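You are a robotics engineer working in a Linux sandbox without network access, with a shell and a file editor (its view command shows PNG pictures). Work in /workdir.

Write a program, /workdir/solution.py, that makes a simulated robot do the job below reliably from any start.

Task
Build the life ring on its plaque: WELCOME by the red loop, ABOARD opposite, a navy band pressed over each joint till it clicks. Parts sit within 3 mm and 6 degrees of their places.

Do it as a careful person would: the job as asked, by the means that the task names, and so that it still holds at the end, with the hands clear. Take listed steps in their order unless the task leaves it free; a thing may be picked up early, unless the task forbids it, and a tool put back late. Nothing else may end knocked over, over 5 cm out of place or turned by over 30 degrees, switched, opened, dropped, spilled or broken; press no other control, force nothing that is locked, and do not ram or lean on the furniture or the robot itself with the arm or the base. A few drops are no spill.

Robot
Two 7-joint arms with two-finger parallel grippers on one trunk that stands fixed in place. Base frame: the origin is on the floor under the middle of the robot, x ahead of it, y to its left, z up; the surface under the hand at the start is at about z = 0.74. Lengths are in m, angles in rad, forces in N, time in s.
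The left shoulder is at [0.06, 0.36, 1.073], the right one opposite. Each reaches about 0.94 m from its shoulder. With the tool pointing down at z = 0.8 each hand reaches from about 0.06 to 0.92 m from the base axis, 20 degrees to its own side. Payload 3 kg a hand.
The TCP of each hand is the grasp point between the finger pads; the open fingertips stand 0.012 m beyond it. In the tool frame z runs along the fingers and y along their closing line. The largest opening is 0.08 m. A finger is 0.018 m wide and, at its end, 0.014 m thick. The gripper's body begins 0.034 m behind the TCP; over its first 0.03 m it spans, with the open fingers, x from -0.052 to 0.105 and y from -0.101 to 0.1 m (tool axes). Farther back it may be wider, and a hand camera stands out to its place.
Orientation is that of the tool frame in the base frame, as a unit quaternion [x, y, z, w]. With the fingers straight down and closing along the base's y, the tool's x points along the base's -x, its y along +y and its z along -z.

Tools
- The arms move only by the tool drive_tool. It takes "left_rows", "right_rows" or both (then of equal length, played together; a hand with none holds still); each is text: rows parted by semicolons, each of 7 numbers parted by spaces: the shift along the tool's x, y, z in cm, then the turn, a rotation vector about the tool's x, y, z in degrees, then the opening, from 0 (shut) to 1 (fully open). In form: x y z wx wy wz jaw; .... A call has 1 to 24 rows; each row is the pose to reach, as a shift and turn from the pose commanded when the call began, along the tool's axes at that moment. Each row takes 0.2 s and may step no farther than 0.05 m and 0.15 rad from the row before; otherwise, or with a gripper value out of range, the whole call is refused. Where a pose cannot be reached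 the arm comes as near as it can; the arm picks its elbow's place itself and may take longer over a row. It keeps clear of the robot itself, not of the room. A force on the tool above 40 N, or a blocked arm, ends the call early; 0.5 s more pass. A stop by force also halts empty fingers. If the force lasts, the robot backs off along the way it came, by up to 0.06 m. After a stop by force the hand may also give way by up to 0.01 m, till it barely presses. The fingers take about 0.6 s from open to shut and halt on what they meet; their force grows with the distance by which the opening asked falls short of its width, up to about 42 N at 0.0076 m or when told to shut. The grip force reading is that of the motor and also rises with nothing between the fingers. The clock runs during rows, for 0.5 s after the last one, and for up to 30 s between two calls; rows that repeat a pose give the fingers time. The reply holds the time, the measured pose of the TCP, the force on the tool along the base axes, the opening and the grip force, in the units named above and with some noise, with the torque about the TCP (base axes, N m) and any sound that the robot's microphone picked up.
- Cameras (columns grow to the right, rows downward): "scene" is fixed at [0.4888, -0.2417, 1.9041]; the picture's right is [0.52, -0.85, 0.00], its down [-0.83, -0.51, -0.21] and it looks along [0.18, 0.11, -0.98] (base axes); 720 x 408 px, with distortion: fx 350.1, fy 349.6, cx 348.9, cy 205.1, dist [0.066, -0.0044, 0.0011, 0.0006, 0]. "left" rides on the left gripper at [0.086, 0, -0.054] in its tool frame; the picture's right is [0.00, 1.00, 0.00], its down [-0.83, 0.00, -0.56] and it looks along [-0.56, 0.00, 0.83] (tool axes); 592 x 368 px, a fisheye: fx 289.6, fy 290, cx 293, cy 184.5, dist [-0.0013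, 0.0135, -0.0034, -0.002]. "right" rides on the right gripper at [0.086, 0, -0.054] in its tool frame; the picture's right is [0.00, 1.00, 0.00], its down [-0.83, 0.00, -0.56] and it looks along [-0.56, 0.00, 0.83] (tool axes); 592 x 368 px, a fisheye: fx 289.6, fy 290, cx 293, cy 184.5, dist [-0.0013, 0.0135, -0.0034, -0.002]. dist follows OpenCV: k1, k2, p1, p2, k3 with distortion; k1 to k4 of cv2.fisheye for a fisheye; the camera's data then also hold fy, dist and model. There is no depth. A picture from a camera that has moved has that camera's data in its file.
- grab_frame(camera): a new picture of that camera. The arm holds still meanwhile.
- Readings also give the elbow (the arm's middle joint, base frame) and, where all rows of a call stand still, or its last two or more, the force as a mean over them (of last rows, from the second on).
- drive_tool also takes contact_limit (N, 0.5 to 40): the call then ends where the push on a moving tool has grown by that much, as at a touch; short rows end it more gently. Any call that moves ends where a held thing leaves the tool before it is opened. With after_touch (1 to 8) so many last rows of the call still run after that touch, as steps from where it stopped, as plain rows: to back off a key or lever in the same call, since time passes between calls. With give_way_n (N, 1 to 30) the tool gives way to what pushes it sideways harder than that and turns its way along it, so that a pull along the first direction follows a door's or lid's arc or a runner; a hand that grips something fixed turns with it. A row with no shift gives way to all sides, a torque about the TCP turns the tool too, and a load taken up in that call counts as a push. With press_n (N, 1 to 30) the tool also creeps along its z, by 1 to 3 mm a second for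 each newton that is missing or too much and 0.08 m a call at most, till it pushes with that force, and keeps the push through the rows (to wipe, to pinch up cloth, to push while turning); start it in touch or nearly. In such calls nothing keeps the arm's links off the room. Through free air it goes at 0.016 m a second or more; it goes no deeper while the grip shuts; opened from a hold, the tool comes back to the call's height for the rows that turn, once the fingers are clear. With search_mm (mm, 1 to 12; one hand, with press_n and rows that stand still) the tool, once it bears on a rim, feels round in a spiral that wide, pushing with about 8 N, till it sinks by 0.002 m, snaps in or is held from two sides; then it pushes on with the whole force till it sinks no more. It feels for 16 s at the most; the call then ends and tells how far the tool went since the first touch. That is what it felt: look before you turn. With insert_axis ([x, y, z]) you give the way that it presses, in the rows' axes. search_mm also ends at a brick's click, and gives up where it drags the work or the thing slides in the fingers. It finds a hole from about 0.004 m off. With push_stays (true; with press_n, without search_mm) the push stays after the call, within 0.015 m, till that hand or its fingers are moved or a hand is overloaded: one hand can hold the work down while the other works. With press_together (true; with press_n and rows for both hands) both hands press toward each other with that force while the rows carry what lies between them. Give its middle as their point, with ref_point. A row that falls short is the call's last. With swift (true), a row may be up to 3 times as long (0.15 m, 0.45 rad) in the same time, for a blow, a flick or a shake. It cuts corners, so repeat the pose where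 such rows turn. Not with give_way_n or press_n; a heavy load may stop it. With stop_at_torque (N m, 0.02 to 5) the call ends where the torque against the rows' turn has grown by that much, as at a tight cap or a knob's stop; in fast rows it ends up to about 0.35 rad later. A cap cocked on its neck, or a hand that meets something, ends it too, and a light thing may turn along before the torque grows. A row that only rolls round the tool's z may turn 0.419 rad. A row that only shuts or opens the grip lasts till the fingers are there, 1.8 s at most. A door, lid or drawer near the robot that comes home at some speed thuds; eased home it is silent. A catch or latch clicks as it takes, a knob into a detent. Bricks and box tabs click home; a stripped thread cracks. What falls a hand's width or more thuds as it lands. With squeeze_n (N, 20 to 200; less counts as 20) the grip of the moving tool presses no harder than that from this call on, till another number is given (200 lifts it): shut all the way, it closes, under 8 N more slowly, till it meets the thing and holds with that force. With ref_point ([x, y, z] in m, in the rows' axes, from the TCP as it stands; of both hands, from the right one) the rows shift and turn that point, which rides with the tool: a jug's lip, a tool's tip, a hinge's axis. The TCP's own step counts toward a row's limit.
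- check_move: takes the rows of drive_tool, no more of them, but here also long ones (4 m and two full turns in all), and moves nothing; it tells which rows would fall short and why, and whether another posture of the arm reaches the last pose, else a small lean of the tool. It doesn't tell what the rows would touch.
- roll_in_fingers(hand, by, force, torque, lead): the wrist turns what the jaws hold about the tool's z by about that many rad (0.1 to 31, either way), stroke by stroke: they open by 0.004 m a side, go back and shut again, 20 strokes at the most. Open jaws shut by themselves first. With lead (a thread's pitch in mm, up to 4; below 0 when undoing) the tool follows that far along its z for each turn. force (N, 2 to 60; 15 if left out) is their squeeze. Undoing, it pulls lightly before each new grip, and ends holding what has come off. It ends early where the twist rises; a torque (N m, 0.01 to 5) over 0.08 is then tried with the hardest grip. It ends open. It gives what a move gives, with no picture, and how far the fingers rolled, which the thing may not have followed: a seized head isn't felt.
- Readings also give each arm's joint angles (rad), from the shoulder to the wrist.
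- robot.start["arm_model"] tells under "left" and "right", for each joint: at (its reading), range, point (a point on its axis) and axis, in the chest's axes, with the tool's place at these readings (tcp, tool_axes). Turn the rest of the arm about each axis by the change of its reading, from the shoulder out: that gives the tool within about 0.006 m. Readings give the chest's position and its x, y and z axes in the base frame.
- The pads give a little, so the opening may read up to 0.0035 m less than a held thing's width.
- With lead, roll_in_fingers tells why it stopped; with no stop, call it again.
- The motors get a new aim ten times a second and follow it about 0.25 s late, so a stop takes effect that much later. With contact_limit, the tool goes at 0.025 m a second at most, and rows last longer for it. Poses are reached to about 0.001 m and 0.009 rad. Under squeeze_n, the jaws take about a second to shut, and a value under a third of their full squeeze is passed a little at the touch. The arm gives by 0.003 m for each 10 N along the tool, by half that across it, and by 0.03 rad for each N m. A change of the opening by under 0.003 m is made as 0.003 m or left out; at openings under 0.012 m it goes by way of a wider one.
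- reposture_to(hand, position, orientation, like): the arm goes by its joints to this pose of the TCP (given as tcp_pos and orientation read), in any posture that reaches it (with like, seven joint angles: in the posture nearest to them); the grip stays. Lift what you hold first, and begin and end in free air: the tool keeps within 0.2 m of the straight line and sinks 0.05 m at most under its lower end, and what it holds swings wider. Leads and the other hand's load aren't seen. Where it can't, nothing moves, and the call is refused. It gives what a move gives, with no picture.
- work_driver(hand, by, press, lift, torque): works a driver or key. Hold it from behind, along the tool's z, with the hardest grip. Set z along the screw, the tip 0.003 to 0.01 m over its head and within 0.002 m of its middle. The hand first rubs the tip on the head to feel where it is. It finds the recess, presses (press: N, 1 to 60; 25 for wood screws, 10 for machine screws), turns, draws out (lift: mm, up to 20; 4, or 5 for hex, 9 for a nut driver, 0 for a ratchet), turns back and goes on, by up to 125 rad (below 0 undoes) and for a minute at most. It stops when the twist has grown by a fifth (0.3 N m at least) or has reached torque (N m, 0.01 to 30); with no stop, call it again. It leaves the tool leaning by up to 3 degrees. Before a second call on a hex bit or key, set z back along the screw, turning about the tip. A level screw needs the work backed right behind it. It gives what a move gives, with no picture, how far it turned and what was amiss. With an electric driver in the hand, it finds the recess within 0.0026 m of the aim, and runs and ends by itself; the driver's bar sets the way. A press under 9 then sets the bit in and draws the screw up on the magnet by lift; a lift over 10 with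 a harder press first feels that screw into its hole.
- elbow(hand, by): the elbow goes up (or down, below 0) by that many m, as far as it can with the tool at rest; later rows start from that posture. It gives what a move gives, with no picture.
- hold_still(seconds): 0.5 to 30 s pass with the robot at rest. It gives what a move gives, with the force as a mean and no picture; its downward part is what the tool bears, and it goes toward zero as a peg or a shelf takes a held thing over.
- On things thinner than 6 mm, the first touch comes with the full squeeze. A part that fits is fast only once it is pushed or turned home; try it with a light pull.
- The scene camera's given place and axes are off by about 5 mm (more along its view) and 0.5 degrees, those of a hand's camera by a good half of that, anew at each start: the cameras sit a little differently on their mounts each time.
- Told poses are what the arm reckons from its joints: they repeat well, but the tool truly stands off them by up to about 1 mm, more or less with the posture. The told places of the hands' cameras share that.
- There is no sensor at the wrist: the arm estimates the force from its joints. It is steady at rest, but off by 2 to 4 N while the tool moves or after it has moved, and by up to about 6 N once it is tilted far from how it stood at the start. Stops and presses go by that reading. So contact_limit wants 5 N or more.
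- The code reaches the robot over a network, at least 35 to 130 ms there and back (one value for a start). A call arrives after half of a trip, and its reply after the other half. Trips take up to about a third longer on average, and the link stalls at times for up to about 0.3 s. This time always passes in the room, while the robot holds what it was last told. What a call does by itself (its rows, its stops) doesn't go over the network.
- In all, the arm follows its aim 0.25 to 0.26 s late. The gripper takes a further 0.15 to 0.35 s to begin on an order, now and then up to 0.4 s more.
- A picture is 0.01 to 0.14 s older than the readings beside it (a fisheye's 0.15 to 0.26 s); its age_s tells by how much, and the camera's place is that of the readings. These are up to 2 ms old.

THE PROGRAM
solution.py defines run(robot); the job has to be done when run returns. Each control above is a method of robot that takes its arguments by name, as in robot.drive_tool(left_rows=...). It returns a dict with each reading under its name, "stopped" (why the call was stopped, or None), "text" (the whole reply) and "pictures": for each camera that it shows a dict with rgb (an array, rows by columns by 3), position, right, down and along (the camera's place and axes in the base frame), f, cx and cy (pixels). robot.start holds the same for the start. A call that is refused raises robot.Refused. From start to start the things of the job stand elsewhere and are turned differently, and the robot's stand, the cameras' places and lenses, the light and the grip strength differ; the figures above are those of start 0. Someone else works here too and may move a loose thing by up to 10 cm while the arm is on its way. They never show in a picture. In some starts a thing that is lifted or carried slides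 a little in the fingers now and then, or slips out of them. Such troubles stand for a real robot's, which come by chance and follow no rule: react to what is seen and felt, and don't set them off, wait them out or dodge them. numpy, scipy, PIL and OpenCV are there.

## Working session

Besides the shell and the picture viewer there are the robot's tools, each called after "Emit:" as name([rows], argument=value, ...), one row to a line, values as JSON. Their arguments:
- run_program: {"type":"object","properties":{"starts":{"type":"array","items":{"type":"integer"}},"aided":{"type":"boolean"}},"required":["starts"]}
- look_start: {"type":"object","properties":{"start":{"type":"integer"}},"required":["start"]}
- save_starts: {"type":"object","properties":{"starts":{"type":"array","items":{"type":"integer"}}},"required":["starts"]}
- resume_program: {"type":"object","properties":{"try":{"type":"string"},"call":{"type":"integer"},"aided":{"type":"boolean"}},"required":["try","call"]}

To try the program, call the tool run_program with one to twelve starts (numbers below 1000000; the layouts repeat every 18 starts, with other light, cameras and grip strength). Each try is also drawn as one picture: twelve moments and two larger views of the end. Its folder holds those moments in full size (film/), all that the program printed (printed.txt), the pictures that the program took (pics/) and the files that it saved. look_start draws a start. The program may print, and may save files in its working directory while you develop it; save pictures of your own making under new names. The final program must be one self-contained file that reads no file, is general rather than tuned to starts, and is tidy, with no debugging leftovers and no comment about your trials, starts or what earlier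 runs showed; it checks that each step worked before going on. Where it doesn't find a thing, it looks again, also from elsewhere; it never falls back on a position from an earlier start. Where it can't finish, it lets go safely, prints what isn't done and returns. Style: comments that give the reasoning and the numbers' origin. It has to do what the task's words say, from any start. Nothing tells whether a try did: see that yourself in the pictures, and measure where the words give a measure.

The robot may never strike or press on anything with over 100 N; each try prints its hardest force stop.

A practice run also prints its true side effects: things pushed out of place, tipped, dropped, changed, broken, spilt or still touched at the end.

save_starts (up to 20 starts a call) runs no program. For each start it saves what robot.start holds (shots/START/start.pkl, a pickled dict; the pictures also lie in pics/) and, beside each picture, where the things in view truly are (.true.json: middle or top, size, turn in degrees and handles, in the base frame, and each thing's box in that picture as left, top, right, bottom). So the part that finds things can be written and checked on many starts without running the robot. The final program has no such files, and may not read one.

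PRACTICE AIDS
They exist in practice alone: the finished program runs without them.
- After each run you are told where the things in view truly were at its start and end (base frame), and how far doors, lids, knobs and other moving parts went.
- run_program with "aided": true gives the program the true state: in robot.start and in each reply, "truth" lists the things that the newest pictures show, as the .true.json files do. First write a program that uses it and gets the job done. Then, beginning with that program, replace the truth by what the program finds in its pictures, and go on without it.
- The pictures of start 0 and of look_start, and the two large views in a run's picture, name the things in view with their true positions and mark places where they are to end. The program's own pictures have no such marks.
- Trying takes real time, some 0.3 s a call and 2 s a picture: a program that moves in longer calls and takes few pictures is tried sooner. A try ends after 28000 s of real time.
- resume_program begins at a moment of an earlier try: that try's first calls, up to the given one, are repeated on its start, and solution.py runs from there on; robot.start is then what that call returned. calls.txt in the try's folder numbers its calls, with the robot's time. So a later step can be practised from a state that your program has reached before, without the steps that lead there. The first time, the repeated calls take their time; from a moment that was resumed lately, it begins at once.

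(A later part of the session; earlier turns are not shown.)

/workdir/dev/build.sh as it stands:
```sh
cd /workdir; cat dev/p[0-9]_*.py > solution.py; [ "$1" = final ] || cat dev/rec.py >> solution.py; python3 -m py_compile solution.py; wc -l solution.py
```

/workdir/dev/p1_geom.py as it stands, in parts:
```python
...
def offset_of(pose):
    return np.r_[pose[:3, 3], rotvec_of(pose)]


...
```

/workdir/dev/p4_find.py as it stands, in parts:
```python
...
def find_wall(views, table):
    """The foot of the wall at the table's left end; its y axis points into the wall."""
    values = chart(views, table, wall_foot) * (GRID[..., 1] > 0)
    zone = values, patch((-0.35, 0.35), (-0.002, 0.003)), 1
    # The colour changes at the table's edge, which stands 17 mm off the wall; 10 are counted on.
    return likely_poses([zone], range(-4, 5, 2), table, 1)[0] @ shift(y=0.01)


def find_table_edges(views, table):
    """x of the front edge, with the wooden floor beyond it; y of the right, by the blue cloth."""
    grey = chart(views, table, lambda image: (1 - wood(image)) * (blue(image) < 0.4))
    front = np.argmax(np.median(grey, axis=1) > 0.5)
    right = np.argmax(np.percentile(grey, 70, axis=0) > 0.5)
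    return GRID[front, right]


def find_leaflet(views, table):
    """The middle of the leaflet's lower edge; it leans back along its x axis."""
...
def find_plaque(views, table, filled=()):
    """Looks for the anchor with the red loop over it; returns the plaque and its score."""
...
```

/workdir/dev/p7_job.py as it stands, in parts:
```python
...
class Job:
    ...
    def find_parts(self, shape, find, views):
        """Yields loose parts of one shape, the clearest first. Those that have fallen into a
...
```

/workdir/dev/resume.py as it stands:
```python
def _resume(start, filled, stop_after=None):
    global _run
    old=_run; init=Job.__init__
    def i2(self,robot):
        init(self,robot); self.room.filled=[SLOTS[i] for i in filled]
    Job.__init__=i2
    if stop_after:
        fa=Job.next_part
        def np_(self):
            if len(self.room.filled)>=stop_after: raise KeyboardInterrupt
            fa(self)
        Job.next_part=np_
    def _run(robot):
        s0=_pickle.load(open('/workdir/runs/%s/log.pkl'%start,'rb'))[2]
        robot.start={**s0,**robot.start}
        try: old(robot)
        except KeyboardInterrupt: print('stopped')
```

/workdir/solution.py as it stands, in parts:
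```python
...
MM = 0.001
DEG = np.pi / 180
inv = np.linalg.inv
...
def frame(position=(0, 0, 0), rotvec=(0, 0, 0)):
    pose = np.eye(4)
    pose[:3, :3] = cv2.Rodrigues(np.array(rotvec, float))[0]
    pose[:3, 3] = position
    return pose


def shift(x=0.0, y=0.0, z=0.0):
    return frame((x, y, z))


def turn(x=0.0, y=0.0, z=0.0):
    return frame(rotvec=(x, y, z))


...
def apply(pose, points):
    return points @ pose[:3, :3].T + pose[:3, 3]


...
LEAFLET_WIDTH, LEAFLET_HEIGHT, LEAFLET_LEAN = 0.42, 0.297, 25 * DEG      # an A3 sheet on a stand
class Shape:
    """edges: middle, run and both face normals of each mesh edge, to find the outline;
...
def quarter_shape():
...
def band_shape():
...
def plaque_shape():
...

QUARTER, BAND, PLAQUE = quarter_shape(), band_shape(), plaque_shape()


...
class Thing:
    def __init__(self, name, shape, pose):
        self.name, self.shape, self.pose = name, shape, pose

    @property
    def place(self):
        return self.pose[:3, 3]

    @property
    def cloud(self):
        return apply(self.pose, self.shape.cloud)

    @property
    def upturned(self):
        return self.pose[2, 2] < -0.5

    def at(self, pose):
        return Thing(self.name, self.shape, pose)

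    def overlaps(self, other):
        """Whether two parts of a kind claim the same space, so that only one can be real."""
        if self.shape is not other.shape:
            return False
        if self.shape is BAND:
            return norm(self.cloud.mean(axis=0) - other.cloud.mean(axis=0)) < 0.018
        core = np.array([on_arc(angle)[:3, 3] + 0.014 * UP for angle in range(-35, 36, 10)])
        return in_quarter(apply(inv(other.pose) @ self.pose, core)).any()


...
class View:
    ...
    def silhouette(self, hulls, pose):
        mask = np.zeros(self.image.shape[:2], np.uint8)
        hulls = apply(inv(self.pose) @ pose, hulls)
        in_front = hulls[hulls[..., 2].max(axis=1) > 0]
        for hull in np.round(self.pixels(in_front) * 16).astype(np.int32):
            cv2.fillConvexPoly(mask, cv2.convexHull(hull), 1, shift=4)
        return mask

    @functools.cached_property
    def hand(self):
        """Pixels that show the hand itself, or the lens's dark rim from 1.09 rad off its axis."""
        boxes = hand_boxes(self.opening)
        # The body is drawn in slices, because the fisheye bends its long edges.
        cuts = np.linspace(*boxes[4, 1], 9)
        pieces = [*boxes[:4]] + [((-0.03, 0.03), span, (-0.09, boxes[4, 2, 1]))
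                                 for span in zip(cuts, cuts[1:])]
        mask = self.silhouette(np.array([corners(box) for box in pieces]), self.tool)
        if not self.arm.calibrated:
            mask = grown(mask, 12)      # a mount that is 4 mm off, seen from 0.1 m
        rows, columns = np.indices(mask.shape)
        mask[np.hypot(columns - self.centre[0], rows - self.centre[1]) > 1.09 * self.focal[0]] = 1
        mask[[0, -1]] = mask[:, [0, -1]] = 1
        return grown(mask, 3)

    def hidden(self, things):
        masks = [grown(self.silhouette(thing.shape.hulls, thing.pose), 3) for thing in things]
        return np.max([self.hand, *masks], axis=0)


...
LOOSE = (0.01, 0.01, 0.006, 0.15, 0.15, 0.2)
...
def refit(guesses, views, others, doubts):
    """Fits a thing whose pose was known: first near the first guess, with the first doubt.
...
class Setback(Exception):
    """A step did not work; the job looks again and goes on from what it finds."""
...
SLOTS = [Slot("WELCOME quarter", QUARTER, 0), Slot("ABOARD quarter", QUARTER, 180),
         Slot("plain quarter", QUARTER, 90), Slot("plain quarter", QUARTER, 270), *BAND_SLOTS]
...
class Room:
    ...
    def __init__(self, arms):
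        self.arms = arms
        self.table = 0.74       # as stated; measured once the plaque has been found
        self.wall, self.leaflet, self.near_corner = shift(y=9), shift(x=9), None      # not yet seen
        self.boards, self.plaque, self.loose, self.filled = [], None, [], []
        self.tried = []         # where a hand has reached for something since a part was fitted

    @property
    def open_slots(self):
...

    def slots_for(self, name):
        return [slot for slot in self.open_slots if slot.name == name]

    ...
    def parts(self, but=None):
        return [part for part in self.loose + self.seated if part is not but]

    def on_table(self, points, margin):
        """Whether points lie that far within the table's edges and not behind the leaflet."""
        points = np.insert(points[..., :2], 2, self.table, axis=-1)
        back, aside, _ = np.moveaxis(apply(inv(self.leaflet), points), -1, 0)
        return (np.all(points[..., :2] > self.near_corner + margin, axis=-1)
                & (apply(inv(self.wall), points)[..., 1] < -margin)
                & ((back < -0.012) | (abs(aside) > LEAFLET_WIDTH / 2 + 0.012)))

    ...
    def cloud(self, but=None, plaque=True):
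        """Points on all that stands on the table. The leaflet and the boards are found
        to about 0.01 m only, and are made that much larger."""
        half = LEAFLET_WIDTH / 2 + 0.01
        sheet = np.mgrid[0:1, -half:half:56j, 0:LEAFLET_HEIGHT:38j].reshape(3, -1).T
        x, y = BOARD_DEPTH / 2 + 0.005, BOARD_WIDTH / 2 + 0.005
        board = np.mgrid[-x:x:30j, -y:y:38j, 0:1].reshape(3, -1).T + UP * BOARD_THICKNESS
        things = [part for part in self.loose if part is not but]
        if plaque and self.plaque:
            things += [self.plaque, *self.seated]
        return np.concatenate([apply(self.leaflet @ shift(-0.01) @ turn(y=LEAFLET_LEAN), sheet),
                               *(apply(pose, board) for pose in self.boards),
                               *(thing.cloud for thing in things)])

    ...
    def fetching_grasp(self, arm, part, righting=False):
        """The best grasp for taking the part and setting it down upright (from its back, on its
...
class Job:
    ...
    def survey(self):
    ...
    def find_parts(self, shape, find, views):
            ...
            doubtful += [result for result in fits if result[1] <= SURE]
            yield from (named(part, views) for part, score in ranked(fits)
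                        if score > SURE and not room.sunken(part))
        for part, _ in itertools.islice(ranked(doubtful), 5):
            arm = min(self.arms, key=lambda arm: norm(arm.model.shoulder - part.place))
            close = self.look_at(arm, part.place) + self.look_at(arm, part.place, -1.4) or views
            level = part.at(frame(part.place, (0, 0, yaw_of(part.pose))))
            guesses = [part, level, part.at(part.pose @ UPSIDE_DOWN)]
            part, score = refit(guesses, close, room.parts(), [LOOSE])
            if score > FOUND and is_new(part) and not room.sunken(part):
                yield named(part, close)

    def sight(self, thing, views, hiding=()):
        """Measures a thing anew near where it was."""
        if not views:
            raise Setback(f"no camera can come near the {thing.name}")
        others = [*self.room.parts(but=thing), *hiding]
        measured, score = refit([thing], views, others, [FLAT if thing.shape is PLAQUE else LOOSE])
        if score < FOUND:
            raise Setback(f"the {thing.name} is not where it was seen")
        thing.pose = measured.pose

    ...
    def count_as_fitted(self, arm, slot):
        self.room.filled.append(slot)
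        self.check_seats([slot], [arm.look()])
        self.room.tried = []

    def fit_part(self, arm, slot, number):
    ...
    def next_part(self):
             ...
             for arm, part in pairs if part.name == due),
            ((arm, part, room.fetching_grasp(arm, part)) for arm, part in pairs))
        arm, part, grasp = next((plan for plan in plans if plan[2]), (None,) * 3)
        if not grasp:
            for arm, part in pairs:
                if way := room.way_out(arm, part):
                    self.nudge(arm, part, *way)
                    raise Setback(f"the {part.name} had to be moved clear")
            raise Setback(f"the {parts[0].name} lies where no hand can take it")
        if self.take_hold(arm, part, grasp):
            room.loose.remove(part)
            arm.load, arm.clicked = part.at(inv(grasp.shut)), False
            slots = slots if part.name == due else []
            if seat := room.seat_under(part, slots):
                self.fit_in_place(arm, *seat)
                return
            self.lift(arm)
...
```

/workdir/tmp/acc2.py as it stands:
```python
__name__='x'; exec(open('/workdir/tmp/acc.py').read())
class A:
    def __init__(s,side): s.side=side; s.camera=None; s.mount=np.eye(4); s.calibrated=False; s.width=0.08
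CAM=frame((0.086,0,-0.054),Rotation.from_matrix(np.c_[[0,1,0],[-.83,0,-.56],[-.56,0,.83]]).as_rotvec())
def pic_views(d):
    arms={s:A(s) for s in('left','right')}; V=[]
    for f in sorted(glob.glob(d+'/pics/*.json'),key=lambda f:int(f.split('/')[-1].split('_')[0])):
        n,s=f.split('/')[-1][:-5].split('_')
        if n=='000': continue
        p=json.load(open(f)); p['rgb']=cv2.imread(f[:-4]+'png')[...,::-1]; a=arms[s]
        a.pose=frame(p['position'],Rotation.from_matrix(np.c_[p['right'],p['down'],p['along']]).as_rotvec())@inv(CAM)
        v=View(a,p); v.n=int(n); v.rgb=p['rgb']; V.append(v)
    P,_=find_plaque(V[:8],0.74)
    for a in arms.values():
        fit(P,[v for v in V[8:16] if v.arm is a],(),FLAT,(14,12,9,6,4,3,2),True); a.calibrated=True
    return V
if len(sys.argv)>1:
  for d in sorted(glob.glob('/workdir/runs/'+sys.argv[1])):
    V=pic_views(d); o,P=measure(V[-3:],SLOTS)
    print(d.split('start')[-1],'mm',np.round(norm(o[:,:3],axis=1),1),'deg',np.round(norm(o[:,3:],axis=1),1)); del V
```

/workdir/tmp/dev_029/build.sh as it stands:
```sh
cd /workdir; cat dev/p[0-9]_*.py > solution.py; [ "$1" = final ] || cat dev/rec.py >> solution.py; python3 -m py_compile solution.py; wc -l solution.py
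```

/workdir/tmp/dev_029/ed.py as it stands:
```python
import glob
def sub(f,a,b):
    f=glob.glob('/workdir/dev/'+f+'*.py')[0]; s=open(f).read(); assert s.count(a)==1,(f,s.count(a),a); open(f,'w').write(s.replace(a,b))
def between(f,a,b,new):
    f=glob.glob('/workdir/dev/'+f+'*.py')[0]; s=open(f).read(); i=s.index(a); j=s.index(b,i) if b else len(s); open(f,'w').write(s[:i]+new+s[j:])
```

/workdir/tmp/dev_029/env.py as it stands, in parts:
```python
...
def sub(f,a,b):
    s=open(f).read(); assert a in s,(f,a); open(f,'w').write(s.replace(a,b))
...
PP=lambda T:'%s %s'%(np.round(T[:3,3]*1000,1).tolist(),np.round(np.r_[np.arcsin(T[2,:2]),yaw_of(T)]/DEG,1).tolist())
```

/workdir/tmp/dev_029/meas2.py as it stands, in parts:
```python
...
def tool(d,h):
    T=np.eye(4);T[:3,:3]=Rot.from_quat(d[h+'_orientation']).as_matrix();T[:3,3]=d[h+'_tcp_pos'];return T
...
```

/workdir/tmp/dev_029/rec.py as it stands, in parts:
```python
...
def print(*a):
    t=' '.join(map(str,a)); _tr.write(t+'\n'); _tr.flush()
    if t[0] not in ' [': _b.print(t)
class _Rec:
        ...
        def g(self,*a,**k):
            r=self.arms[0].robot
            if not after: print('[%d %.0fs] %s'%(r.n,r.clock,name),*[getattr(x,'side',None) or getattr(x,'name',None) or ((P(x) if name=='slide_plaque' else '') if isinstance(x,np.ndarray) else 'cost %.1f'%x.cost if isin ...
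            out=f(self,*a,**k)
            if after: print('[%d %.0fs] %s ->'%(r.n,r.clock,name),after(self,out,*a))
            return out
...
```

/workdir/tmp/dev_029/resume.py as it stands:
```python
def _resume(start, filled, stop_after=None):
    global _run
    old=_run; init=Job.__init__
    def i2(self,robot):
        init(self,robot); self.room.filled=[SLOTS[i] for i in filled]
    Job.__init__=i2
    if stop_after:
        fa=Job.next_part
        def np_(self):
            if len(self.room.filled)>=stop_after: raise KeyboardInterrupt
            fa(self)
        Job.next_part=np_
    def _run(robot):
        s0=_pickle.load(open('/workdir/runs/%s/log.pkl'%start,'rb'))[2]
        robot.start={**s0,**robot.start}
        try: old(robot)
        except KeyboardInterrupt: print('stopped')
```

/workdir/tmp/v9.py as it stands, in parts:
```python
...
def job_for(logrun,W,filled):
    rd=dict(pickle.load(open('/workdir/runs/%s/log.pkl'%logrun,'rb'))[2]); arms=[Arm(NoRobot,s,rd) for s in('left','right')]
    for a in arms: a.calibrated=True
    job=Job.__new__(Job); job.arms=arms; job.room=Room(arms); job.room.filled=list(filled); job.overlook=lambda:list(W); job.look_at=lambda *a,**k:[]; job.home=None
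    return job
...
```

```bash
cd /workdir; cat > tmp/e.py <<'E'
exec(open('/workdir/dev/ed.py').read())
sub('p2','''QUARTER, BAND, PLAQUE = quarter_shape(), band_shape(), plaque_shape()
''','''@functools.cache
def sheet_shape(margin):
    """The leaflet, made that much wider and nearer; in tiles, as the fisheye bends long edges."""
    half = LEAFLET_WIDTH / 2 + margin
    points = np.moveaxis(np.mgrid[0:1, -half:half:56j, 0:LEAFLET_HEIGHT:41j][:, 0], 0, 2)
    points = apply(shift(-margin) @ turn(y=LEAFLET_LEAN), points)
    tiles = [points[i:i + 6:5, j:j + 6:5].reshape(-1, 3)
             for i in range(0, 55, 5) for j in range(0, 40, 5)]
    return Shape(None, tiles, points.reshape(-1, 3))


QUARTER, BAND, PLAQUE = quarter_shape(), band_shape(), plaque_shape()
''')
sub('p6','''        self.tried = []         # where a hand has reached for something since a part was fitted
''','''        self.tried = []         # where a hand has reached for something since a part was fitted
        self.dead_ends = 0      # how often no way to a part was found since then
''')
sub('p6','''    def slots_for(self, name):
''','''    @property
    def sheet(self):
        """The leaflet is found to 0.01 m at worst, and is made that much larger. Where that bars
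        the way to a part the margin is given up: a brush shifts it by those millimetres only."""
        return Thing("leaflet", sheet_shape(max(10 - 4 * self.dead_ends, 0) * MM), self.leaflet)

    def slots_for(self, name):
''')
sub('p6','''    def on_table(self, points, margin):
''','''    def hiding(self, thing):
        """What may hide some of a thing's outline."""
        behind_sheet = apply(inv(self.leaflet), thing.place)[0] > 0
        return self.parts(but=thing) + ([self.sheet] if behind_sheet else [])

    def on_table(self, points, margin):
''')
sub('p6','''        """Points on all that stands on the table. The leaflet and the boards are found
        to about 0.01 m only, and are made that much larger."""
        half = LEAFLET_WIDTH / 2 + 0.01
        sheet = np.mgrid[0:1, -half:half:56j, 0:LEAFLET_HEIGHT:38j].reshape(3, -1).T
''','''        """Points on all that stands on the table. The boards are found to about 5 mm only,
        and are made that much larger."""
''')
sub('p6','''        things = [part for part in self.loose if part is not but]
''','''        things = [self.sheet, *(part for part in self.loose if part is not but)]
''')
sub('p6','''        return np.concatenate([apply(self.leaflet @ shift(-0.01) @ turn(y=LEAFLET_LEAN), sheet),
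                               *(apply(pose, board) for pose in self.boards),
''','''        return np.concatenate([*(apply(pose, board) for pose in self.boards),
''')
sub('p7','''refit(guesses, close, room.parts(), [LOOSE])''','''refit(guesses, close, room.hiding(part), [LOOSE])''')
sub('p7','''    def sight(self, thing, views, hiding=()):''','''    def sight(self, thing, views, held=()):''')
sub('p7','''[*self.room.parts(but=thing), *hiding]''','''[*self.room.hiding(thing), *held]''')
sub('p7','''        self.room.tried = []
''','''        self.room.tried, self.room.dead_ends = [], 0
''')
sub('p7','''            raise Setback(f"the {parts[0].name} lies where''','''            room.dead_ends += 1
            raise Setback(f"the {parts[0].name} lies where''')
E
python3 tmp/e.py; sh dev/build.sh; cat dev/env.py; cat > tmp/v25.py <<'E'
import sys; sys.argv[1:]=[]
exec(open('/workdir/tmp/v9.py').read())
V=pic_views('/workdir/runs/043_start146'); D={v.n:v for v in V}
F=[s for s in SLOTS if s.degrees!=225]
for W,b,sets in ((V[:8],frame((0.8412,-0.1498,0.7436),(0,0,21.8*DEG))@turn(x=11*DEG),([652,656],[660],[697],[733],[737])),([v for v in V if 846<=v.n<=867],frame((0.8285,-0.141,0.741),(0,0,20*DEG)),([870,873],))):
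    job=job_for('032_start82',W,F); room=job.room; job.survey(); print('leaflet',PP(room.leaflet))
    b=Thing('band',BAND,b)
    for de in (0,1,2,3):
        room.dead_ends=de
        for vs in sets:
            p,s=refit([b],[D[n] for n in vs],room.hiding(b),[LOOSE]); room.loose=[p]; g=room.fetching_grasp(job.arms[1],p)
            print(de,vs,PP(p.pose),round(s,2),g and (round(g.cost,1),PP(g.pose)))
E
python3 tmp/v25.py;  cp tmp/solution_042.py solution.py
```

```text
2053 solution.py
# offline harness: exec modules, build views from logs
import sys,json,time,glob; sys.path.insert(0,'/workdir/dev')
from logs import *
for _f in sorted(glob.glob('/workdir/dev/p[1-9]_*.py')): exec(compile(open(_f).read(),_f,'exec'))
class NoRobot:
    class Refused(Exception): pass
def views_of(d):
    L=load(d); rd=dict(L[0][2]); arms={s:Arm(NoRobot,s,rd) for s in ('left','right')}; V=[]
    for i,(n,k,r) in enumerate(L):
        if not isinstance(r,dict): continue
        if n=='grab_frame':
            if k['camera'] in arms:
                v=View(arms[k['camera']],r['pictures'][k['camera']]); v.truth=r.get('truth'); v.rgb=r['pictures'][k['camera']]['rgb']; v.n=i; V.append(v)
        else: rd.update(r)
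    return arms,V
def truth_things(V):
    out={}
    for v in V:
        for t in v.truth or []: out[(t['name'],round(t['centre'][0],2),round(t['centre'][1],2))]=t
    return list(out.values())
def draw(view,things,scale=2,col=(0,255,0)):
    im=cv2.resize(view.rgb,None,fx=scale,fy=scale,interpolation=cv2.INTER_CUBIC)
    for t in things:
        m,pl,w,f=match_outline(view,t,view.hidden([o for o in things if o is not t and t.shape is PLAQUE]),2)
        if len(m):
            for p,ff in zip(view.project(apply(t.pose,m)),f): cv2.circle(im,tuple(int(x) for x in np.round((p+.5)*scale-.5)),1,col if ff else (255,0,255),-1)
    return im[::-1,::-1].copy()
def true_pose(t):
    c=np.array(t['centre'])
    if 'quarter' in t['name']: return frame((c[0],c[1],t['foot_top_z'][0]),(0,0,(t['yaw']+90)*DEG))@shift(0.0094)
    if 'band' in t['name']: return frame((c[0],c[1],t['foot_top_z'][0]),(0,0,(t['yaw']+45)*DEG))
    if 'plaque' in t['name']: return frame((c[0],c[1],0.754),(0,0,(t['yaw']+90)*DEG))@shift(-0.0185)
def crop(view,things,place,half=70,scale=3):
    im=draw(view,things,scale)[::-1,::-1]; c=view.project(place[None])[0]*scale
    return cv2.getRectSubPix(np.ascontiguousarray(im),(2*half*scale,2*half*scale),(float(c[0]),float(c[1])))[::-1,::-1].copy()
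def calibrated_views(s):
    arms,V=views_of(survey_dir(s)); p,sc=find_plaque(V,0.74)
    for a in arms.values():
        fit(p.at(frame((*p.place[:2],0.754),(0,0,yaw_of(p.pose)))),[v for v in V if v.arm is a],(),FLAT,calibrate=True); a.calibrated=True
    return arms,V,p
def sub(f,a,b):
    s=open(f).read(); assert a in s,(f,a); open(f,'w').write(s.replace(a,b))
def gdesc(g):
    T=g.pose; return 'c%.1f'%g.cost
import re
def run_views(d):
    d=glob.glob('/workdir/runs/'+d)[0]; arms,V=views_of(d)
    for l in open(d+'/trace.txt'):
        m=re.search(r'calibrate -> (\w+) n\d mount (\[.*?\])',l)
        if m: o=np.array(eval(m[2]))*MM; arms[m[1]].mount=frame(o[:3],o[3:]); arms[m[1]].calibrated=True
    return arms,V
PP=lambda T:'%s %s'%(np.round(T[:3,3]*1000,1).tolist(),np.round(np.r_[np.arcsin(T[2,:2]),yaw_of(T)]/DEG,1).tolist())
leaflet [817.5, 65.0, 740.0] [0.0, 0.0, -0.0]
0 [652, 656] [841.0, -149.9, 743.4] [-0.0, 11.0, 21.6] 0.16 (14.0, '[-2.7, -0.2, 20.8] [40.0, 6.9, -109.8]')
0 [660] [842.3, -150.9, 743.8] [0.0, 11.6, 21.5] 1.0 None
0 [697] [841.2, -149.8, 743.6] [-0.0, 11.0, 21.8] 0.0 None
0 [733] [841.2, -149.8, 743.6] [0.0, 11.0, 21.8] 0.0 None
0 [737] [841.2, -149.8, 743.6] [0.0, 11.0, 21.8] 0.0 None
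1 [652, 656] [841.2, -149.8, 743.6] [0.0, 11.0, 21.8] 0.0 (12.1, '[-2.4, -4.0, 21.7] [30.0, 7.8, -108.5]')
1 [660] [841.2, -149.8, 743.6] [0.0, 11.0, 21.8] 0.0 (12.1, '[-2.4, -4.0, 21.7] [30.0, 7.8, -108.5]')
1 [697] [841.2, -149.8, 743.6] [0.0, 11.0, 21.8] 0.0 (12.1, '[-2.4, -4.0, 21.7] [30.0, 7.8, -108.5]')
1 [733] [841.2, -149.8, 743.6] [0.0, 11.0, 21.8] 0.0 (12.1, '[-2.4, -4.0, 21.7] [30.0, 7.8, -108.5]')
1 [737] [841.2, -149.8, 743.6] [0.0, 11.0, 21.8] 0.0 (12.1, '[-2.4, -4.0, 21.7] [30.0, 7.8, -108.5]')
2 [652, 656] [841.2, -149.8, 743.6] [0.0, 11.0, 21.8] 0.0 (5.4, '[-1.4, -6.5, 22.8] [10.0, 8.9, -91.6]')
2 [660] [841.2, -149.8, 743.6] [0.0, 11.0, 21.8] 0.0 (5.4, '[-1.4, -6.5, 22.8] [10.0, 8.9, -91.6]')
2 [697] [841.2, -149.8, 743.6] [0.0, 11.0, 21.8] 0.0 (5.4, '[-1.4, -6.5, 22.8] [10.0, 8.9, -91.6]')
2 [733] [841.2, -149.8, 743.6] [0.0, 11.0, 21.8] 0.0 (5.4, '[-1.4, -6.5, 22.8] [10.0, 8.9, -91.6]')
2 [737] [841.2, -149.8, 743.6] [0.0, 11.0, 21.8] 0.0 (5.4, '[-1.4, -6.5, 22.8] [10.0, 8.9, -91.6]')
3 [652, 656] [841.2, -149.8, 743.6] [0.0, 11.0, 21.8] 0.0 (5.4, '[-1.4, -6.5, 22.8] [10.0, 8.9, -91.6]')
3 [660] [841.2, -149.8, 743.6] [0.0, 11.0, 21.8] 0.0 (5.4, '[-1.4, -6.5, 22.8] [10.0, 8.9, -91.6]')
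3 [697] [841.2, -149.8, 743.6] [0.0, 11.0, 21.8] 0.0 (5.4, '[-1.4, -6.5, 22.8] [10.0, 8.9, -91.6]')
3 [733] [841.2, -149.8, 743.6] [0.0, 11.0, 21.8] 0.0 (5.4, '[-1.4, -6.5, 22.8] [10.0, 8.9, -91.6]')
3 [737] [841.2, -149.8, 743.6] [0.0, 11.0, 21.8] 0.0 (5.4, '[-1.4, -6.5, 22.8] [10.0, 8.9, -91.6]')
leaflet [810.0, 77.5, 740.0] [0.0, 0.0, -3.0]
0 [870, 873] [828.5, -141.0, 741.0] [-0.0, 0.0, 20.0] 0.0 None
1 [870, 873] [828.5, -141.0, 741.0] [0.0, 0.0, 20.0] 0.0 None
2 [870, 873] [828.5, -141.0, 741.0] [0.0, 0.0, 20.0] 0.0 (11.5, '[-29.4, -2.0, 16.9] [40.0, -0.0, -160.0]')
3 [870, 873] [828.5, -141.0, 741.0] [0.0, 0.0, 20.0] 0.0 (11.5, '[-29.4, -2.0, 16.9] [40.0, -0.0, -160.0]')
```

```bash
cd /workdir; sed -i 's/            p,s=refit/            room.loose=[]; p,s=refit/' tmp/v25.py; python3 tmp/v25.py
```

```text
leaflet [817.5, 65.0, 740.0] [0.0, 0.0, -0.0]
0 [652, 656] [842.9, -149.4, 742.2] [2.1, 11.5, 21.9] 0.99 (14.0, '[-2.7, -0.2, 20.8] [40.0, 6.9, -109.8]')
0 [660] [841.4, -152.3, 747.7] [0.4, 11.1, 21.8] 0.82 (12.8, '[-2.7, -0.2, 16.8] [40.0, 6.9, -109.8]')
0 [697] [841.5, -148.6, 744.5] [0.2, 15.1, 21.6] 1.0 None
0 [733] [841.9, -148.8, 743.7] [1.8, 14.9, 22.7] 0.96 (18.0, '[-3.7, -4.6, 20.8] [40.0, 6.9, -120.8]')
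0 [737] [842.4, -150.4, 743.2] [0.9, 11.8, 22.0] 0.94 (20.3, '[-3.7, 4.4, 20.8] [40.0, 6.9, -120.8]')
1 [652, 656] [842.8, -149.4, 742.3] [2.0, 11.5, 22.0] 0.98 (13.4, '[-2.4, 1.0, 21.7] [30.0, 7.8, -108.5]')
1 [660] [841.4, -152.4, 747.7] [0.4, 11.1, 21.8] 0.78 (5.4, '[-1.4, -6.5, 22.8] [10.0, 8.9, -91.6]')
1 [697] [841.5, -148.6, 744.2] [0.4, 14.9, 21.6] 1.0 (12.1, '[-2.4, -4.0, 21.7] [30.0, 7.8, -108.5]')
1 [733] [841.9, -148.8, 744.2] [3.1, 15.0, 22.7] 0.97 (11.4, '[-2.1, -2.6, 22.4] [20.0, 8.5, -107.1]')
1 [737] [842.5, -150.6, 744.1] [4.2, 12.0, 21.8] 0.97 (12.7, '[-2.1, 2.4, 22.4] [20.0, 8.5, -107.1]')
2 [652, 656] [842.8, -149.4, 742.4] [2.1, 11.5, 22.0] 0.98 (12.7, '[-2.1, 2.4, 22.4] [20.0, 8.5, -107.1]')
2 [660] [841.3, -151.7, 746.2] [-5.3, 11.9, 21.8] 0.91 (9.3, '[-30.9, 0.0, 15.8] [50.0, 0.0, 180.0]')
2 [697] [841.8, -149.0, 743.7] [0.8, 13.9, 21.6] 1.0 (10.7, '[-2.1, -2.6, 19.9] [20.0, 8.5, -107.1]')
2 [733] [842.1, -149.0, 743.9] [2.8, 14.6, 22.6] 0.95 (7.5, '[-5.4, -2.0, 30.9] [40.0, -0.0, -160.0]')
2 [737] [842.7, -150.3, 743.1] [4.1, 11.8, 21.9] 0.91 (13.7, '[-2.1, 6.4, 22.4] [20.0, 8.5, -107.1]')
3 [652, 656] [842.7, -149.4, 742.4] [1.8, 11.5, 21.9] 0.98 (10.8, '[-1.7, -1.2, 22.8] [10.0, 8.9, -105.6]')
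3 [660] [841.3, -151.7, 746.2] [-5.3, 12.0, 21.7] 0.92 (8.2, '[-6.5, -2.4, 29.8] [50.0, -0.0, -160.0]')
3 [697] [842.0, -149.2, 743.5] [1.4, 13.3, 21.7] 1.0 (10.8, '[-1.7, -1.2, 22.8] [10.0, 8.9, -105.6]')
3 [733] [841.3, -149.6, 745.1] [-1.0, 14.3, 22.3] 0.95 (9.6, '[-1.7, -1.2, 18.8] [10.0, 8.9, -105.6]')
3 [737] [842.8, -150.3, 743.6] [6.6, 11.9, 21.9] 0.94 (7.1, '[-2.9, -1.1, 32.5] [-20.0, -0.0, 20.0]')
leaflet [810.0, 77.5, 740.0] [0.0, 0.0, -3.0]
0 [870, 873] [829.2, -140.8, 740.6] [4.1, 1.6, 20.5] 1.0 None
1 [870, 873] [829.2, -140.8, 740.6] [4.1, 1.6, 20.4] 1.0 (17.7, '[-2.9, -1.2, 19.8] [50.0, 0.0, -115.0]')
2 [870, 873] [829.2, -140.8, 740.7] [4.2, 1.6, 20.4] 1.0 (17.0, '[-2.4, -0.2, 20.9] [40.0, 0.0, -115.0]')
3 [870, 873] [829.2, -140.8, 740.7] [4.1, 1.4, 20.5] 0.96 (17.0, '[-2.4, -0.2, 20.9] [40.0, 0.0, -115.0]')
```

```bash
cd /workdir; sh dev/build.sh; cat dev/resume.py >> solution.py; echo "_resume('032_start82',[0,1,2,3,4,5,7])" >> solution.py; tail -2 solution.py; grep -n "dead_ends\|sheet" solution.py
```

```text
2053 solution.py
        except KeyboardInterrupt: print('stopped')
_resume('032_start82',[0,1,2,3,4,5,7])
116:LEAFLET_WIDTH, LEAFLET_HEIGHT, LEAFLET_LEAN = 0.42, 0.297, 25 * DEG      # an A3 sheet on a stand
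244:def sheet_shape(margin):
1103:        self.dead_ends = 0      # how often no way to a part was found since then
1114:    def sheet(self):
1117:        return Thing("leaflet", sheet_shape(max(10 - 4 * self.dead_ends, 0) * MM), self.leaflet)
1142:        behind_sheet = apply(inv(self.leaflet), thing.place)[0] > 0
1143:        return self.parts(but=thing) + ([self.sheet] if behind_sheet else [])
1165:        things = [self.sheet, *(part for part in self.loose if part is not but)]
1195:        sheet = apply(inv(self.leaflet @ turn(y=LEAFLET_LEAN) @ shift(z=LEAFLET_HEIGHT / 2)), balls)
1196:        outside = np.maximum(abs(sheet) - (0, LEAFLET_WIDTH / 2, LEAFLET_HEIGHT / 2), 0)
1828:        self.room.tried, self.room.dead_ends = [], 0
1871:            room.dead_ends += 1
```

Emit:
resume_program(try="042_start146", call=548)

```text
start 146: the program ran to its end; ended at 1324 s after 173 calls; force stops 0; side effects: none; picture: runs/044_start146/film.png
truly, at the start (base frame, m): round plaque middle [0.617, 0.066, 0.753], turned -87.0 degrees; welcome ring quarter middle [0.662, 0.473, 0.763], turned -118.0 degrees; aboard ring quarter middle [0.51, 0.479, 0.761], turned -120.0 degrees; plain ring quarter middle [0.692, -0.347, 0.763], turned -57.0 degrees; plain ring quarter middle [0.562, -0.349, 0.763], turned 89.0 degrees; navy band middle [0.755, 0.27, 0.761], turned -26.0 degrees; navy band middle [0.609, 0.254, 0.761], turned 61.0 degrees; navy band middle [0.74, -0.213, 0.765], turned 179.0 degrees; navy band middle [0.598, -0.141, 0.761], turned -84.0 degrees; life ring parts board middle [0.646, -0.303, 0.744], turned -94.0 degrees; life ring parts board middle [0.64, 0.399, 0.744], turned -93.0 degrees; leaflet middle [0.91, 0.065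, 0.873], turned -90.0 degrees
truly, at the end (base frame, m): round plaque middle [0.608, 0.057, 0.753], turned -89.0 degrees; welcome ring quarter middle [0.669, 0.059, 0.768], turned -89.0 degrees; aboard ring quarter middle [0.511, 0.055, 0.768], turned 91.0 degrees; plain ring quarter middle [0.589, 0.135, 0.768], turned 1.0 degrees; plain ring quarter middle [0.591, -0.022, 0.768], turned -178.0 degrees; navy band middle [0.527, 0.117, 0.77], turned 90.0 degrees; navy band middle [0.651, 0.12, 0.77], turned 1.0 degrees; navy band middle [0.529, -0.007, 0.77], turned 2.0 degrees; navy band middle [0.653, -0.003, 0.77], turned -89.0 degrees; life ring parts board middle [0.646, -0.303, 0.744], turned -94.0 degrees; life ring parts board middle [0.64, 0.399, 0.744], turned -93.0 degrees; shredded paper tuft middle [0.328, -0.716, 0.983], turned -60.0 degrees
Looking again: the band had to be moved clear.
Looking again: the band lies where no hand can take it.
All parts were seen in their places, but not every band was heard to click.
```

```bash
cd /workdir; cp tmp/solution_042.py solution.py; cut -c1-200 runs/044_start146/trace.txt | head -70
```

```text
[38 982s] calibrate -> left n4 mount [-1.0, -0.3, -2.7, 0.6, -1.6, 0.3] plaque [590.4, 56.3, 754.3] [0.0, 0.0, 1.2]
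[51 1002s] calibrate -> right n4 mount [1.4, 0.1, -4.8, 0.2, -6.2, 6.1] plaque [590.1, 56.6, 754.0] [-0.0, -0.0, 0.9]
    seat band n4 0.10 2.4mm 1.3deg
    refit band 0.96 d=[0.3, 1.0, -2.3, 2.0, -2.5, 0.2] [842.3, -149.8, 741.8] [3.9, 11.8, 21.6]
[57 1041s] survey -> ba[842.3, -149.8, 741.8] [3.9, 11.8, 21.6]
[57 1041s] take_hold right band cost 18.0
    refit band 0.98 d=[-1.5, 0.2, 3.8, -0.3, 4.1, -0.0] [840.9, -151.0, 745.5] [-0.2, 11.5, 21.6]
[61 1056s] nudge right band cost 0.0   
    refit band 0.97 d=[-1.5, -0.6, 0.3, 0.2, 10.3, 0.1] [839.7, -152.2, 745.7] [-10.3, 11.7, 21.7]
  [67 1090s drive_tool]  {'right hand out of reach, approached as far as the arm can': 'row 2 (row 2: the arm is stretched; short by 0.005 m and 0.0 rad)'}
Looking again: the band had to be moved clear.
  [70 1095s drive_tool]  {'right hand out of reach, approached as far as the arm can': 'row 5 (row 5: the arm is stretched; short by 0.008 m and 0.0 rad)'}
    seat band n4 0.17 6.4mm 1.5deg
    refit band 0.98 d=[0.8, 2.2, -2.6, 3.5, -2.2, 3.5] [846.7, -148.9, 741.3] [3.1, 8.7, 22.3]
[102 1165s] survey -> ba[846.7, -148.9, 741.3] [3.1, 8.7, 22.3]
Looking again: the band lies where no hand can take it.
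[126 1222s] survey -> ba[846.6, -150.6, 743.7] [1.5, 6.5, 21.1]
[126 1222s] take_hold right band cost 12.8
    refit band 0.96 d=[-0.6, 1.2, 0.6, 1.9, -0.9, 1.0] [845.6, -149.8, 744.4] [2.6, 8.4, 22.2]
    refit band 1.00 d=[0.2, 1.5, -1.1, 1.8, 0.4, -0.2] [845.2, -148.2, 743.6] [2.1, 10.2, 22.1]
    refit band(held) 0.80 d=[0.1, -3.7, -0.6, -6.2, 1.8, 18.4] 
[135 1255s] set_down right 
  [137 1264s drive_tool] stopped in row 4 (right hand): TOUCH 
[139 1267s] take_hold right band cost 0.0
    refit band 0.91 d=[-1.3, 3.1, 0.1, -0.9, 0.2, -0.2] [457.3, -178.0, 740.0] [-0.2, -0.9, 29.8]
    refit band 0.92 d=[-0.3, 0.1, -0.2, 0.9, -0.0, 0.1] [457.0, -178.1, 739.8] [-0.2, 0.0, 29.9]
    refit band(held) 1.00 d=[-0.0, -0.5, 0.2, 0.5, -0.0, 0.3] 
[149 1280s] fit_part right band  225
    refit band(held) 0.98 d=[-0.0, -0.1, -0.0, 0.1, -0.0, -0.0] 
    refit plaque 0.96 d=[0.7, -0.5, -0.0, -0.0, 0.0, -0.3] 
    refit band(held) 0.89 d=[0.0, 0.2, 0.1, -0.0, -0.0, 0.1] 
    refit plaque 0.97 d=[0.0, -0.3, -0.1, -0.0, 0.0, -0.0] 
  [157 1295s drive_tool] stopped in row 3 (right hand): TOUCH 
  [158 1298s drive_tool]  {'heard': 'snap'}
    refit plaque 0.98 d=[-0.4, 0.1, -0.2, -0.0, 0.0, -0.1] 
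    seat band n1 0.73 0.7mm 0.6deg
[162 1303s] true_up
    refit plaque 0.99 d=[-0.2, 0.4, 0.3, 0.0, -0.0, 0.2] 
    seat WELCOME n3 1.00 0.6mm 0.6deg
    seat ABOARD  n3 1.00 0.5mm 0.5deg
    seat plain q n3 1.00 0.7mm 0.2deg
    seat plain q n3 1.00 0.9mm 0.8deg
    seat band n3 0.94 0.6mm 0.5deg
    seat band n3 0.99 0.8mm 0.7deg
    seat band n3 0.97 1.5mm 0.2deg
    seat band n3 0.97 0.8mm 0.6deg
All parts were seen in their places, but not every band was heard to click.
```

View /workdir/runs/044_start146/film.png

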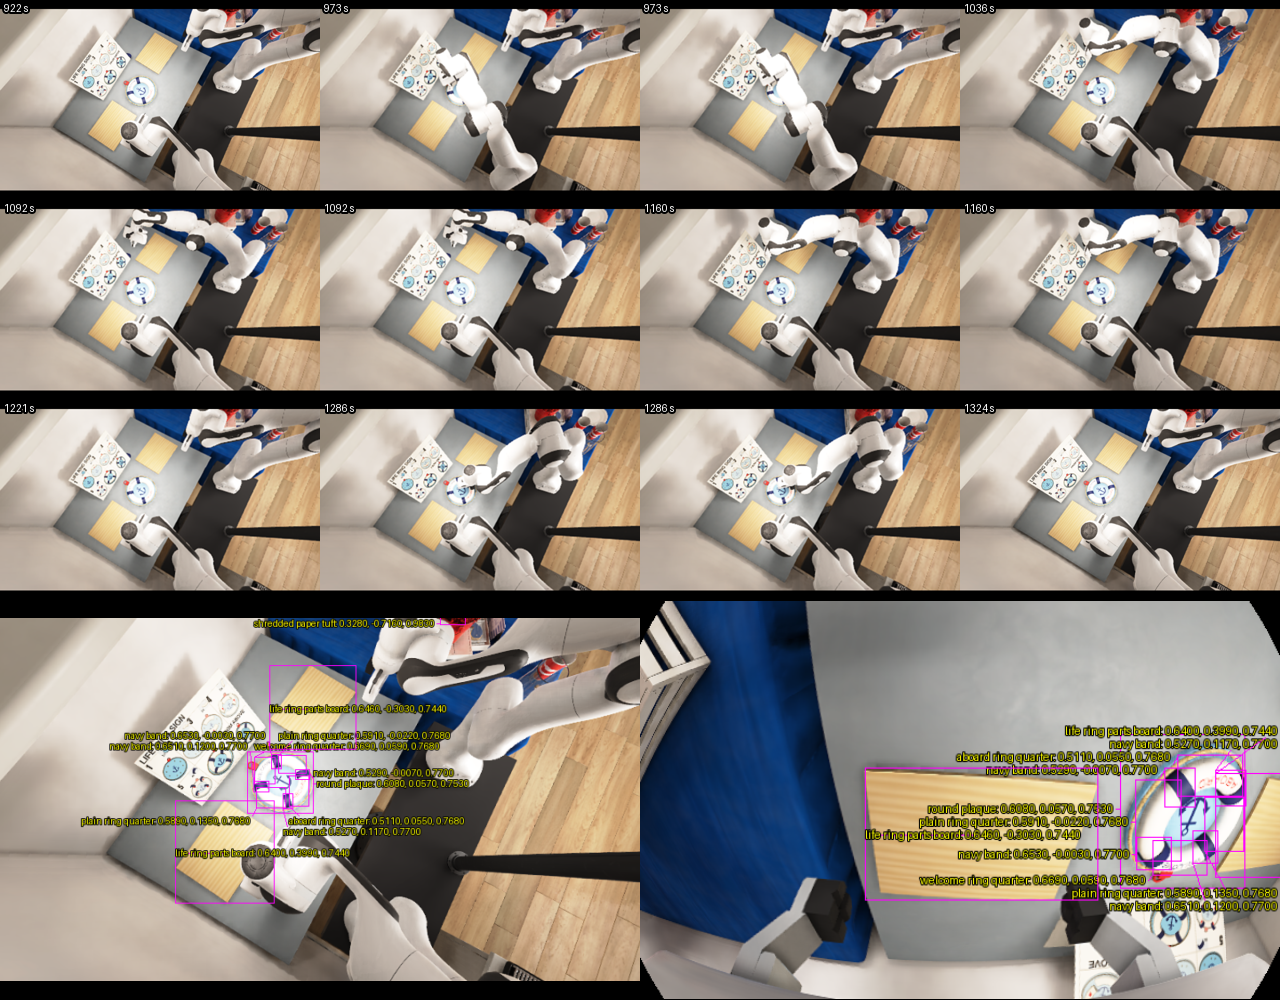

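```bash
cd /workdir; cat > tmp/v26.py <<'E'
import sys; runs=sys.argv[1:]; sys.argv[1:]=[]
exec(open('/workdir/tmp/v9.py').read())
for r in runs:
    V=pic_views('/workdir/runs/'+r)[:16]
    job=job_for('032_start82',V,[]); room=job.room; job.survey()
    names=''.join(p.name[0] for p in room.loose); extra=[]
    for shape,find in ((QUARTER,find_quarters),(BAND,find_bands)):
        for p in job.find_parts(shape,find,V):
            extra.append((p.name[:5],PP(p.pose),np.round(apply(inv(room.leaflet),p.place)[:2],3).tolist(),bool(room.on_table(p.place,0.012)))); room.loose.append(p)
    print(r,names,'behind',sum(len(room.hiding(p))>len(room.parts(p)) for p in room.loose),extra,flush=True); del V,job
E
export OMP_NUM_THREADS=1 OPENBLAS_NUM_THREADS=1
(python3 tmp/v26.py $(for s in 132 133 134 135 136 137; do echo 041_start$s; done) 042_start138 042_start139 042_start140 > tmp/o1.txt 2>&1 &
python3 tmp/v26.py $(for s in 141 142 143 144 145 147 148 149; do echo 042_start$s; done) 041_start128 > tmp/o2.txt 2>&1; wait); cat tmp/o1.txt tmp/o2.txt
```

```text
Still running in the background as job /tmp/bash_jobs.1000/dd6cfca85e33 (pid 12024).
```

```bash
cd /workdir; cat tmp/o1.txt tmp/o2.txt; ps aux | grep v26 | head -3 | cut -c1-150
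```

```text
041_start132 ppAWbbbb behind 0 []
041_start133 AWbb behind 4 []
041_start134 pAWpbbbb behind 0 []
041_start135 ppAWbbbb behind 0 []
041_start136 pApWbbbb behind 0 []
041_start137 pWpAbbbb behind 1 []
042_start138 ppAWbbbb behind 0 []
042_start139 ppAWbbbb behind 0 []
042_start141 pApWbbbb behind 0 []
042_start142 pAWpbbbb behind 0 []
042_start143 AWppbbbb behind 0 []
042_start144 AWppbbbb behind 0 []
042_start145 pWApbbbb behind 0 []
042_start147 pWpAbbbb behind 0 []
042_start148 pAWpbbbb behind 0 []
042_start149 WAppbbbb behind 0 []
agent    12252  0.0  0.0   4320  2628 ?        S    14:52   0:00 grep v26
```

```bash
cd /workdir; cat runs/041_start133/printed.txt; cat > tmp/v27.py <<'E'
import sys; sys.argv[1:]=[]
exec(open('/workdir/tmp/v9.py').read())
V=pic_views('/workdir/runs/041_start133')
print([(v.n,v.arm.side[0],round(v.tool[2,3],2)) for v in V[:20]])
for W in (V[:8],V[:16]):
    print(PP(find_leaflet(W,.74)),PP(find_wall(W,.74)),find_table_edges(W,.74),PP(find_plaque(W,.74)[0].pose),[np.round(offset_of(v.arm.mount)*1000,1) for v in (V[0],V[7])])
for v in V: v.arm.mount=np.eye(4)
print(PP(find_leaflet(V[:8],.74)))
cv2.imwrite('/workdir/tmp/a.png',np.vstack([np.hstack([cv2.resize(v.rgb[::-1,::-1,::-1],None,fx=.55,fy=.55) for v in V[i:i+4]]) for i in (0,4,8,12)]))
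E
python3 tmp/v27.py; tail -n1 tmp/o1.txt tmp/o2.txt
```

```text
Looking again: the ABOARD quarter is not where it was seen.
The life ring is built: all parts were seen in their places, and the bands clicked.
[(4, 'r', np.float64(1.0)), (8, 'r', np.float64(1.0)), (12, 'r', np.float64(1.0)), (15, 'r', np.float64(1.03)), (19, 'l', np.float64(1.0)), (22, 'l', np.float64(1.0)), (26, 'l', np.float64(1.0)), (29, 'l', np.float64(1.03)), (33, 'l', np.float64(0.86)), (37, 'l', np.float64(0.87)), (40, 'l', np.float64(0.85)), (44, 'l', np.float64(0.86)), (49, 'r', np.float64(0.86)), (53, 'r', np.float64(0.89)), (57, 'r', np.float64(0.86)), (60, 'r', np.float64(0.87)), (67, 'l', np.float64(0.84)), (69, 'l', np.float64(0.81)), (77, 'l', np.float64(0.84)), (82, 'l', np.float64(0.84))]
[915.0, 25.0, 740.0] [0.0, 0.0, -1.0] [677.5, 587.5, 740.0] [0.0, 0.0, -0.0] [ 0.3175 -0.55  ] [680.0, 8.8, 755.3] [0.0, -0.0, -7.3] [array([-1.1,  0.5,  3.1,  6. , -0.2,  2.8]), array([ 2.5,  3.5, -8.4, -2.4, -2.7,  1.1])]
[312.5, -432.5, 740.0] [0.0, 0.0, 5.0] [680.0, 587.5, 740.0] [0.0, 0.0, -0.0] [ 0.3175 -0.55  ] [680.3, 8.4, 753.4] [-0.0, 0.0, -7.2] [array([-1.1,  0.5,  3.1,  6. , -0.2,  2.8]), array([ 2.5,  3.5, -8.4, -2.4, -2.7,  1.1])]
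[912.5, 22.5, 740.0] [0.0, 0.0, 1.0]
==> tmp/o1.txt <==
042_start139 ppAWbbbb behind 0 []

==> tmp/o2.txt <==
041_start128 ppWAbbbb behind 0 []
```

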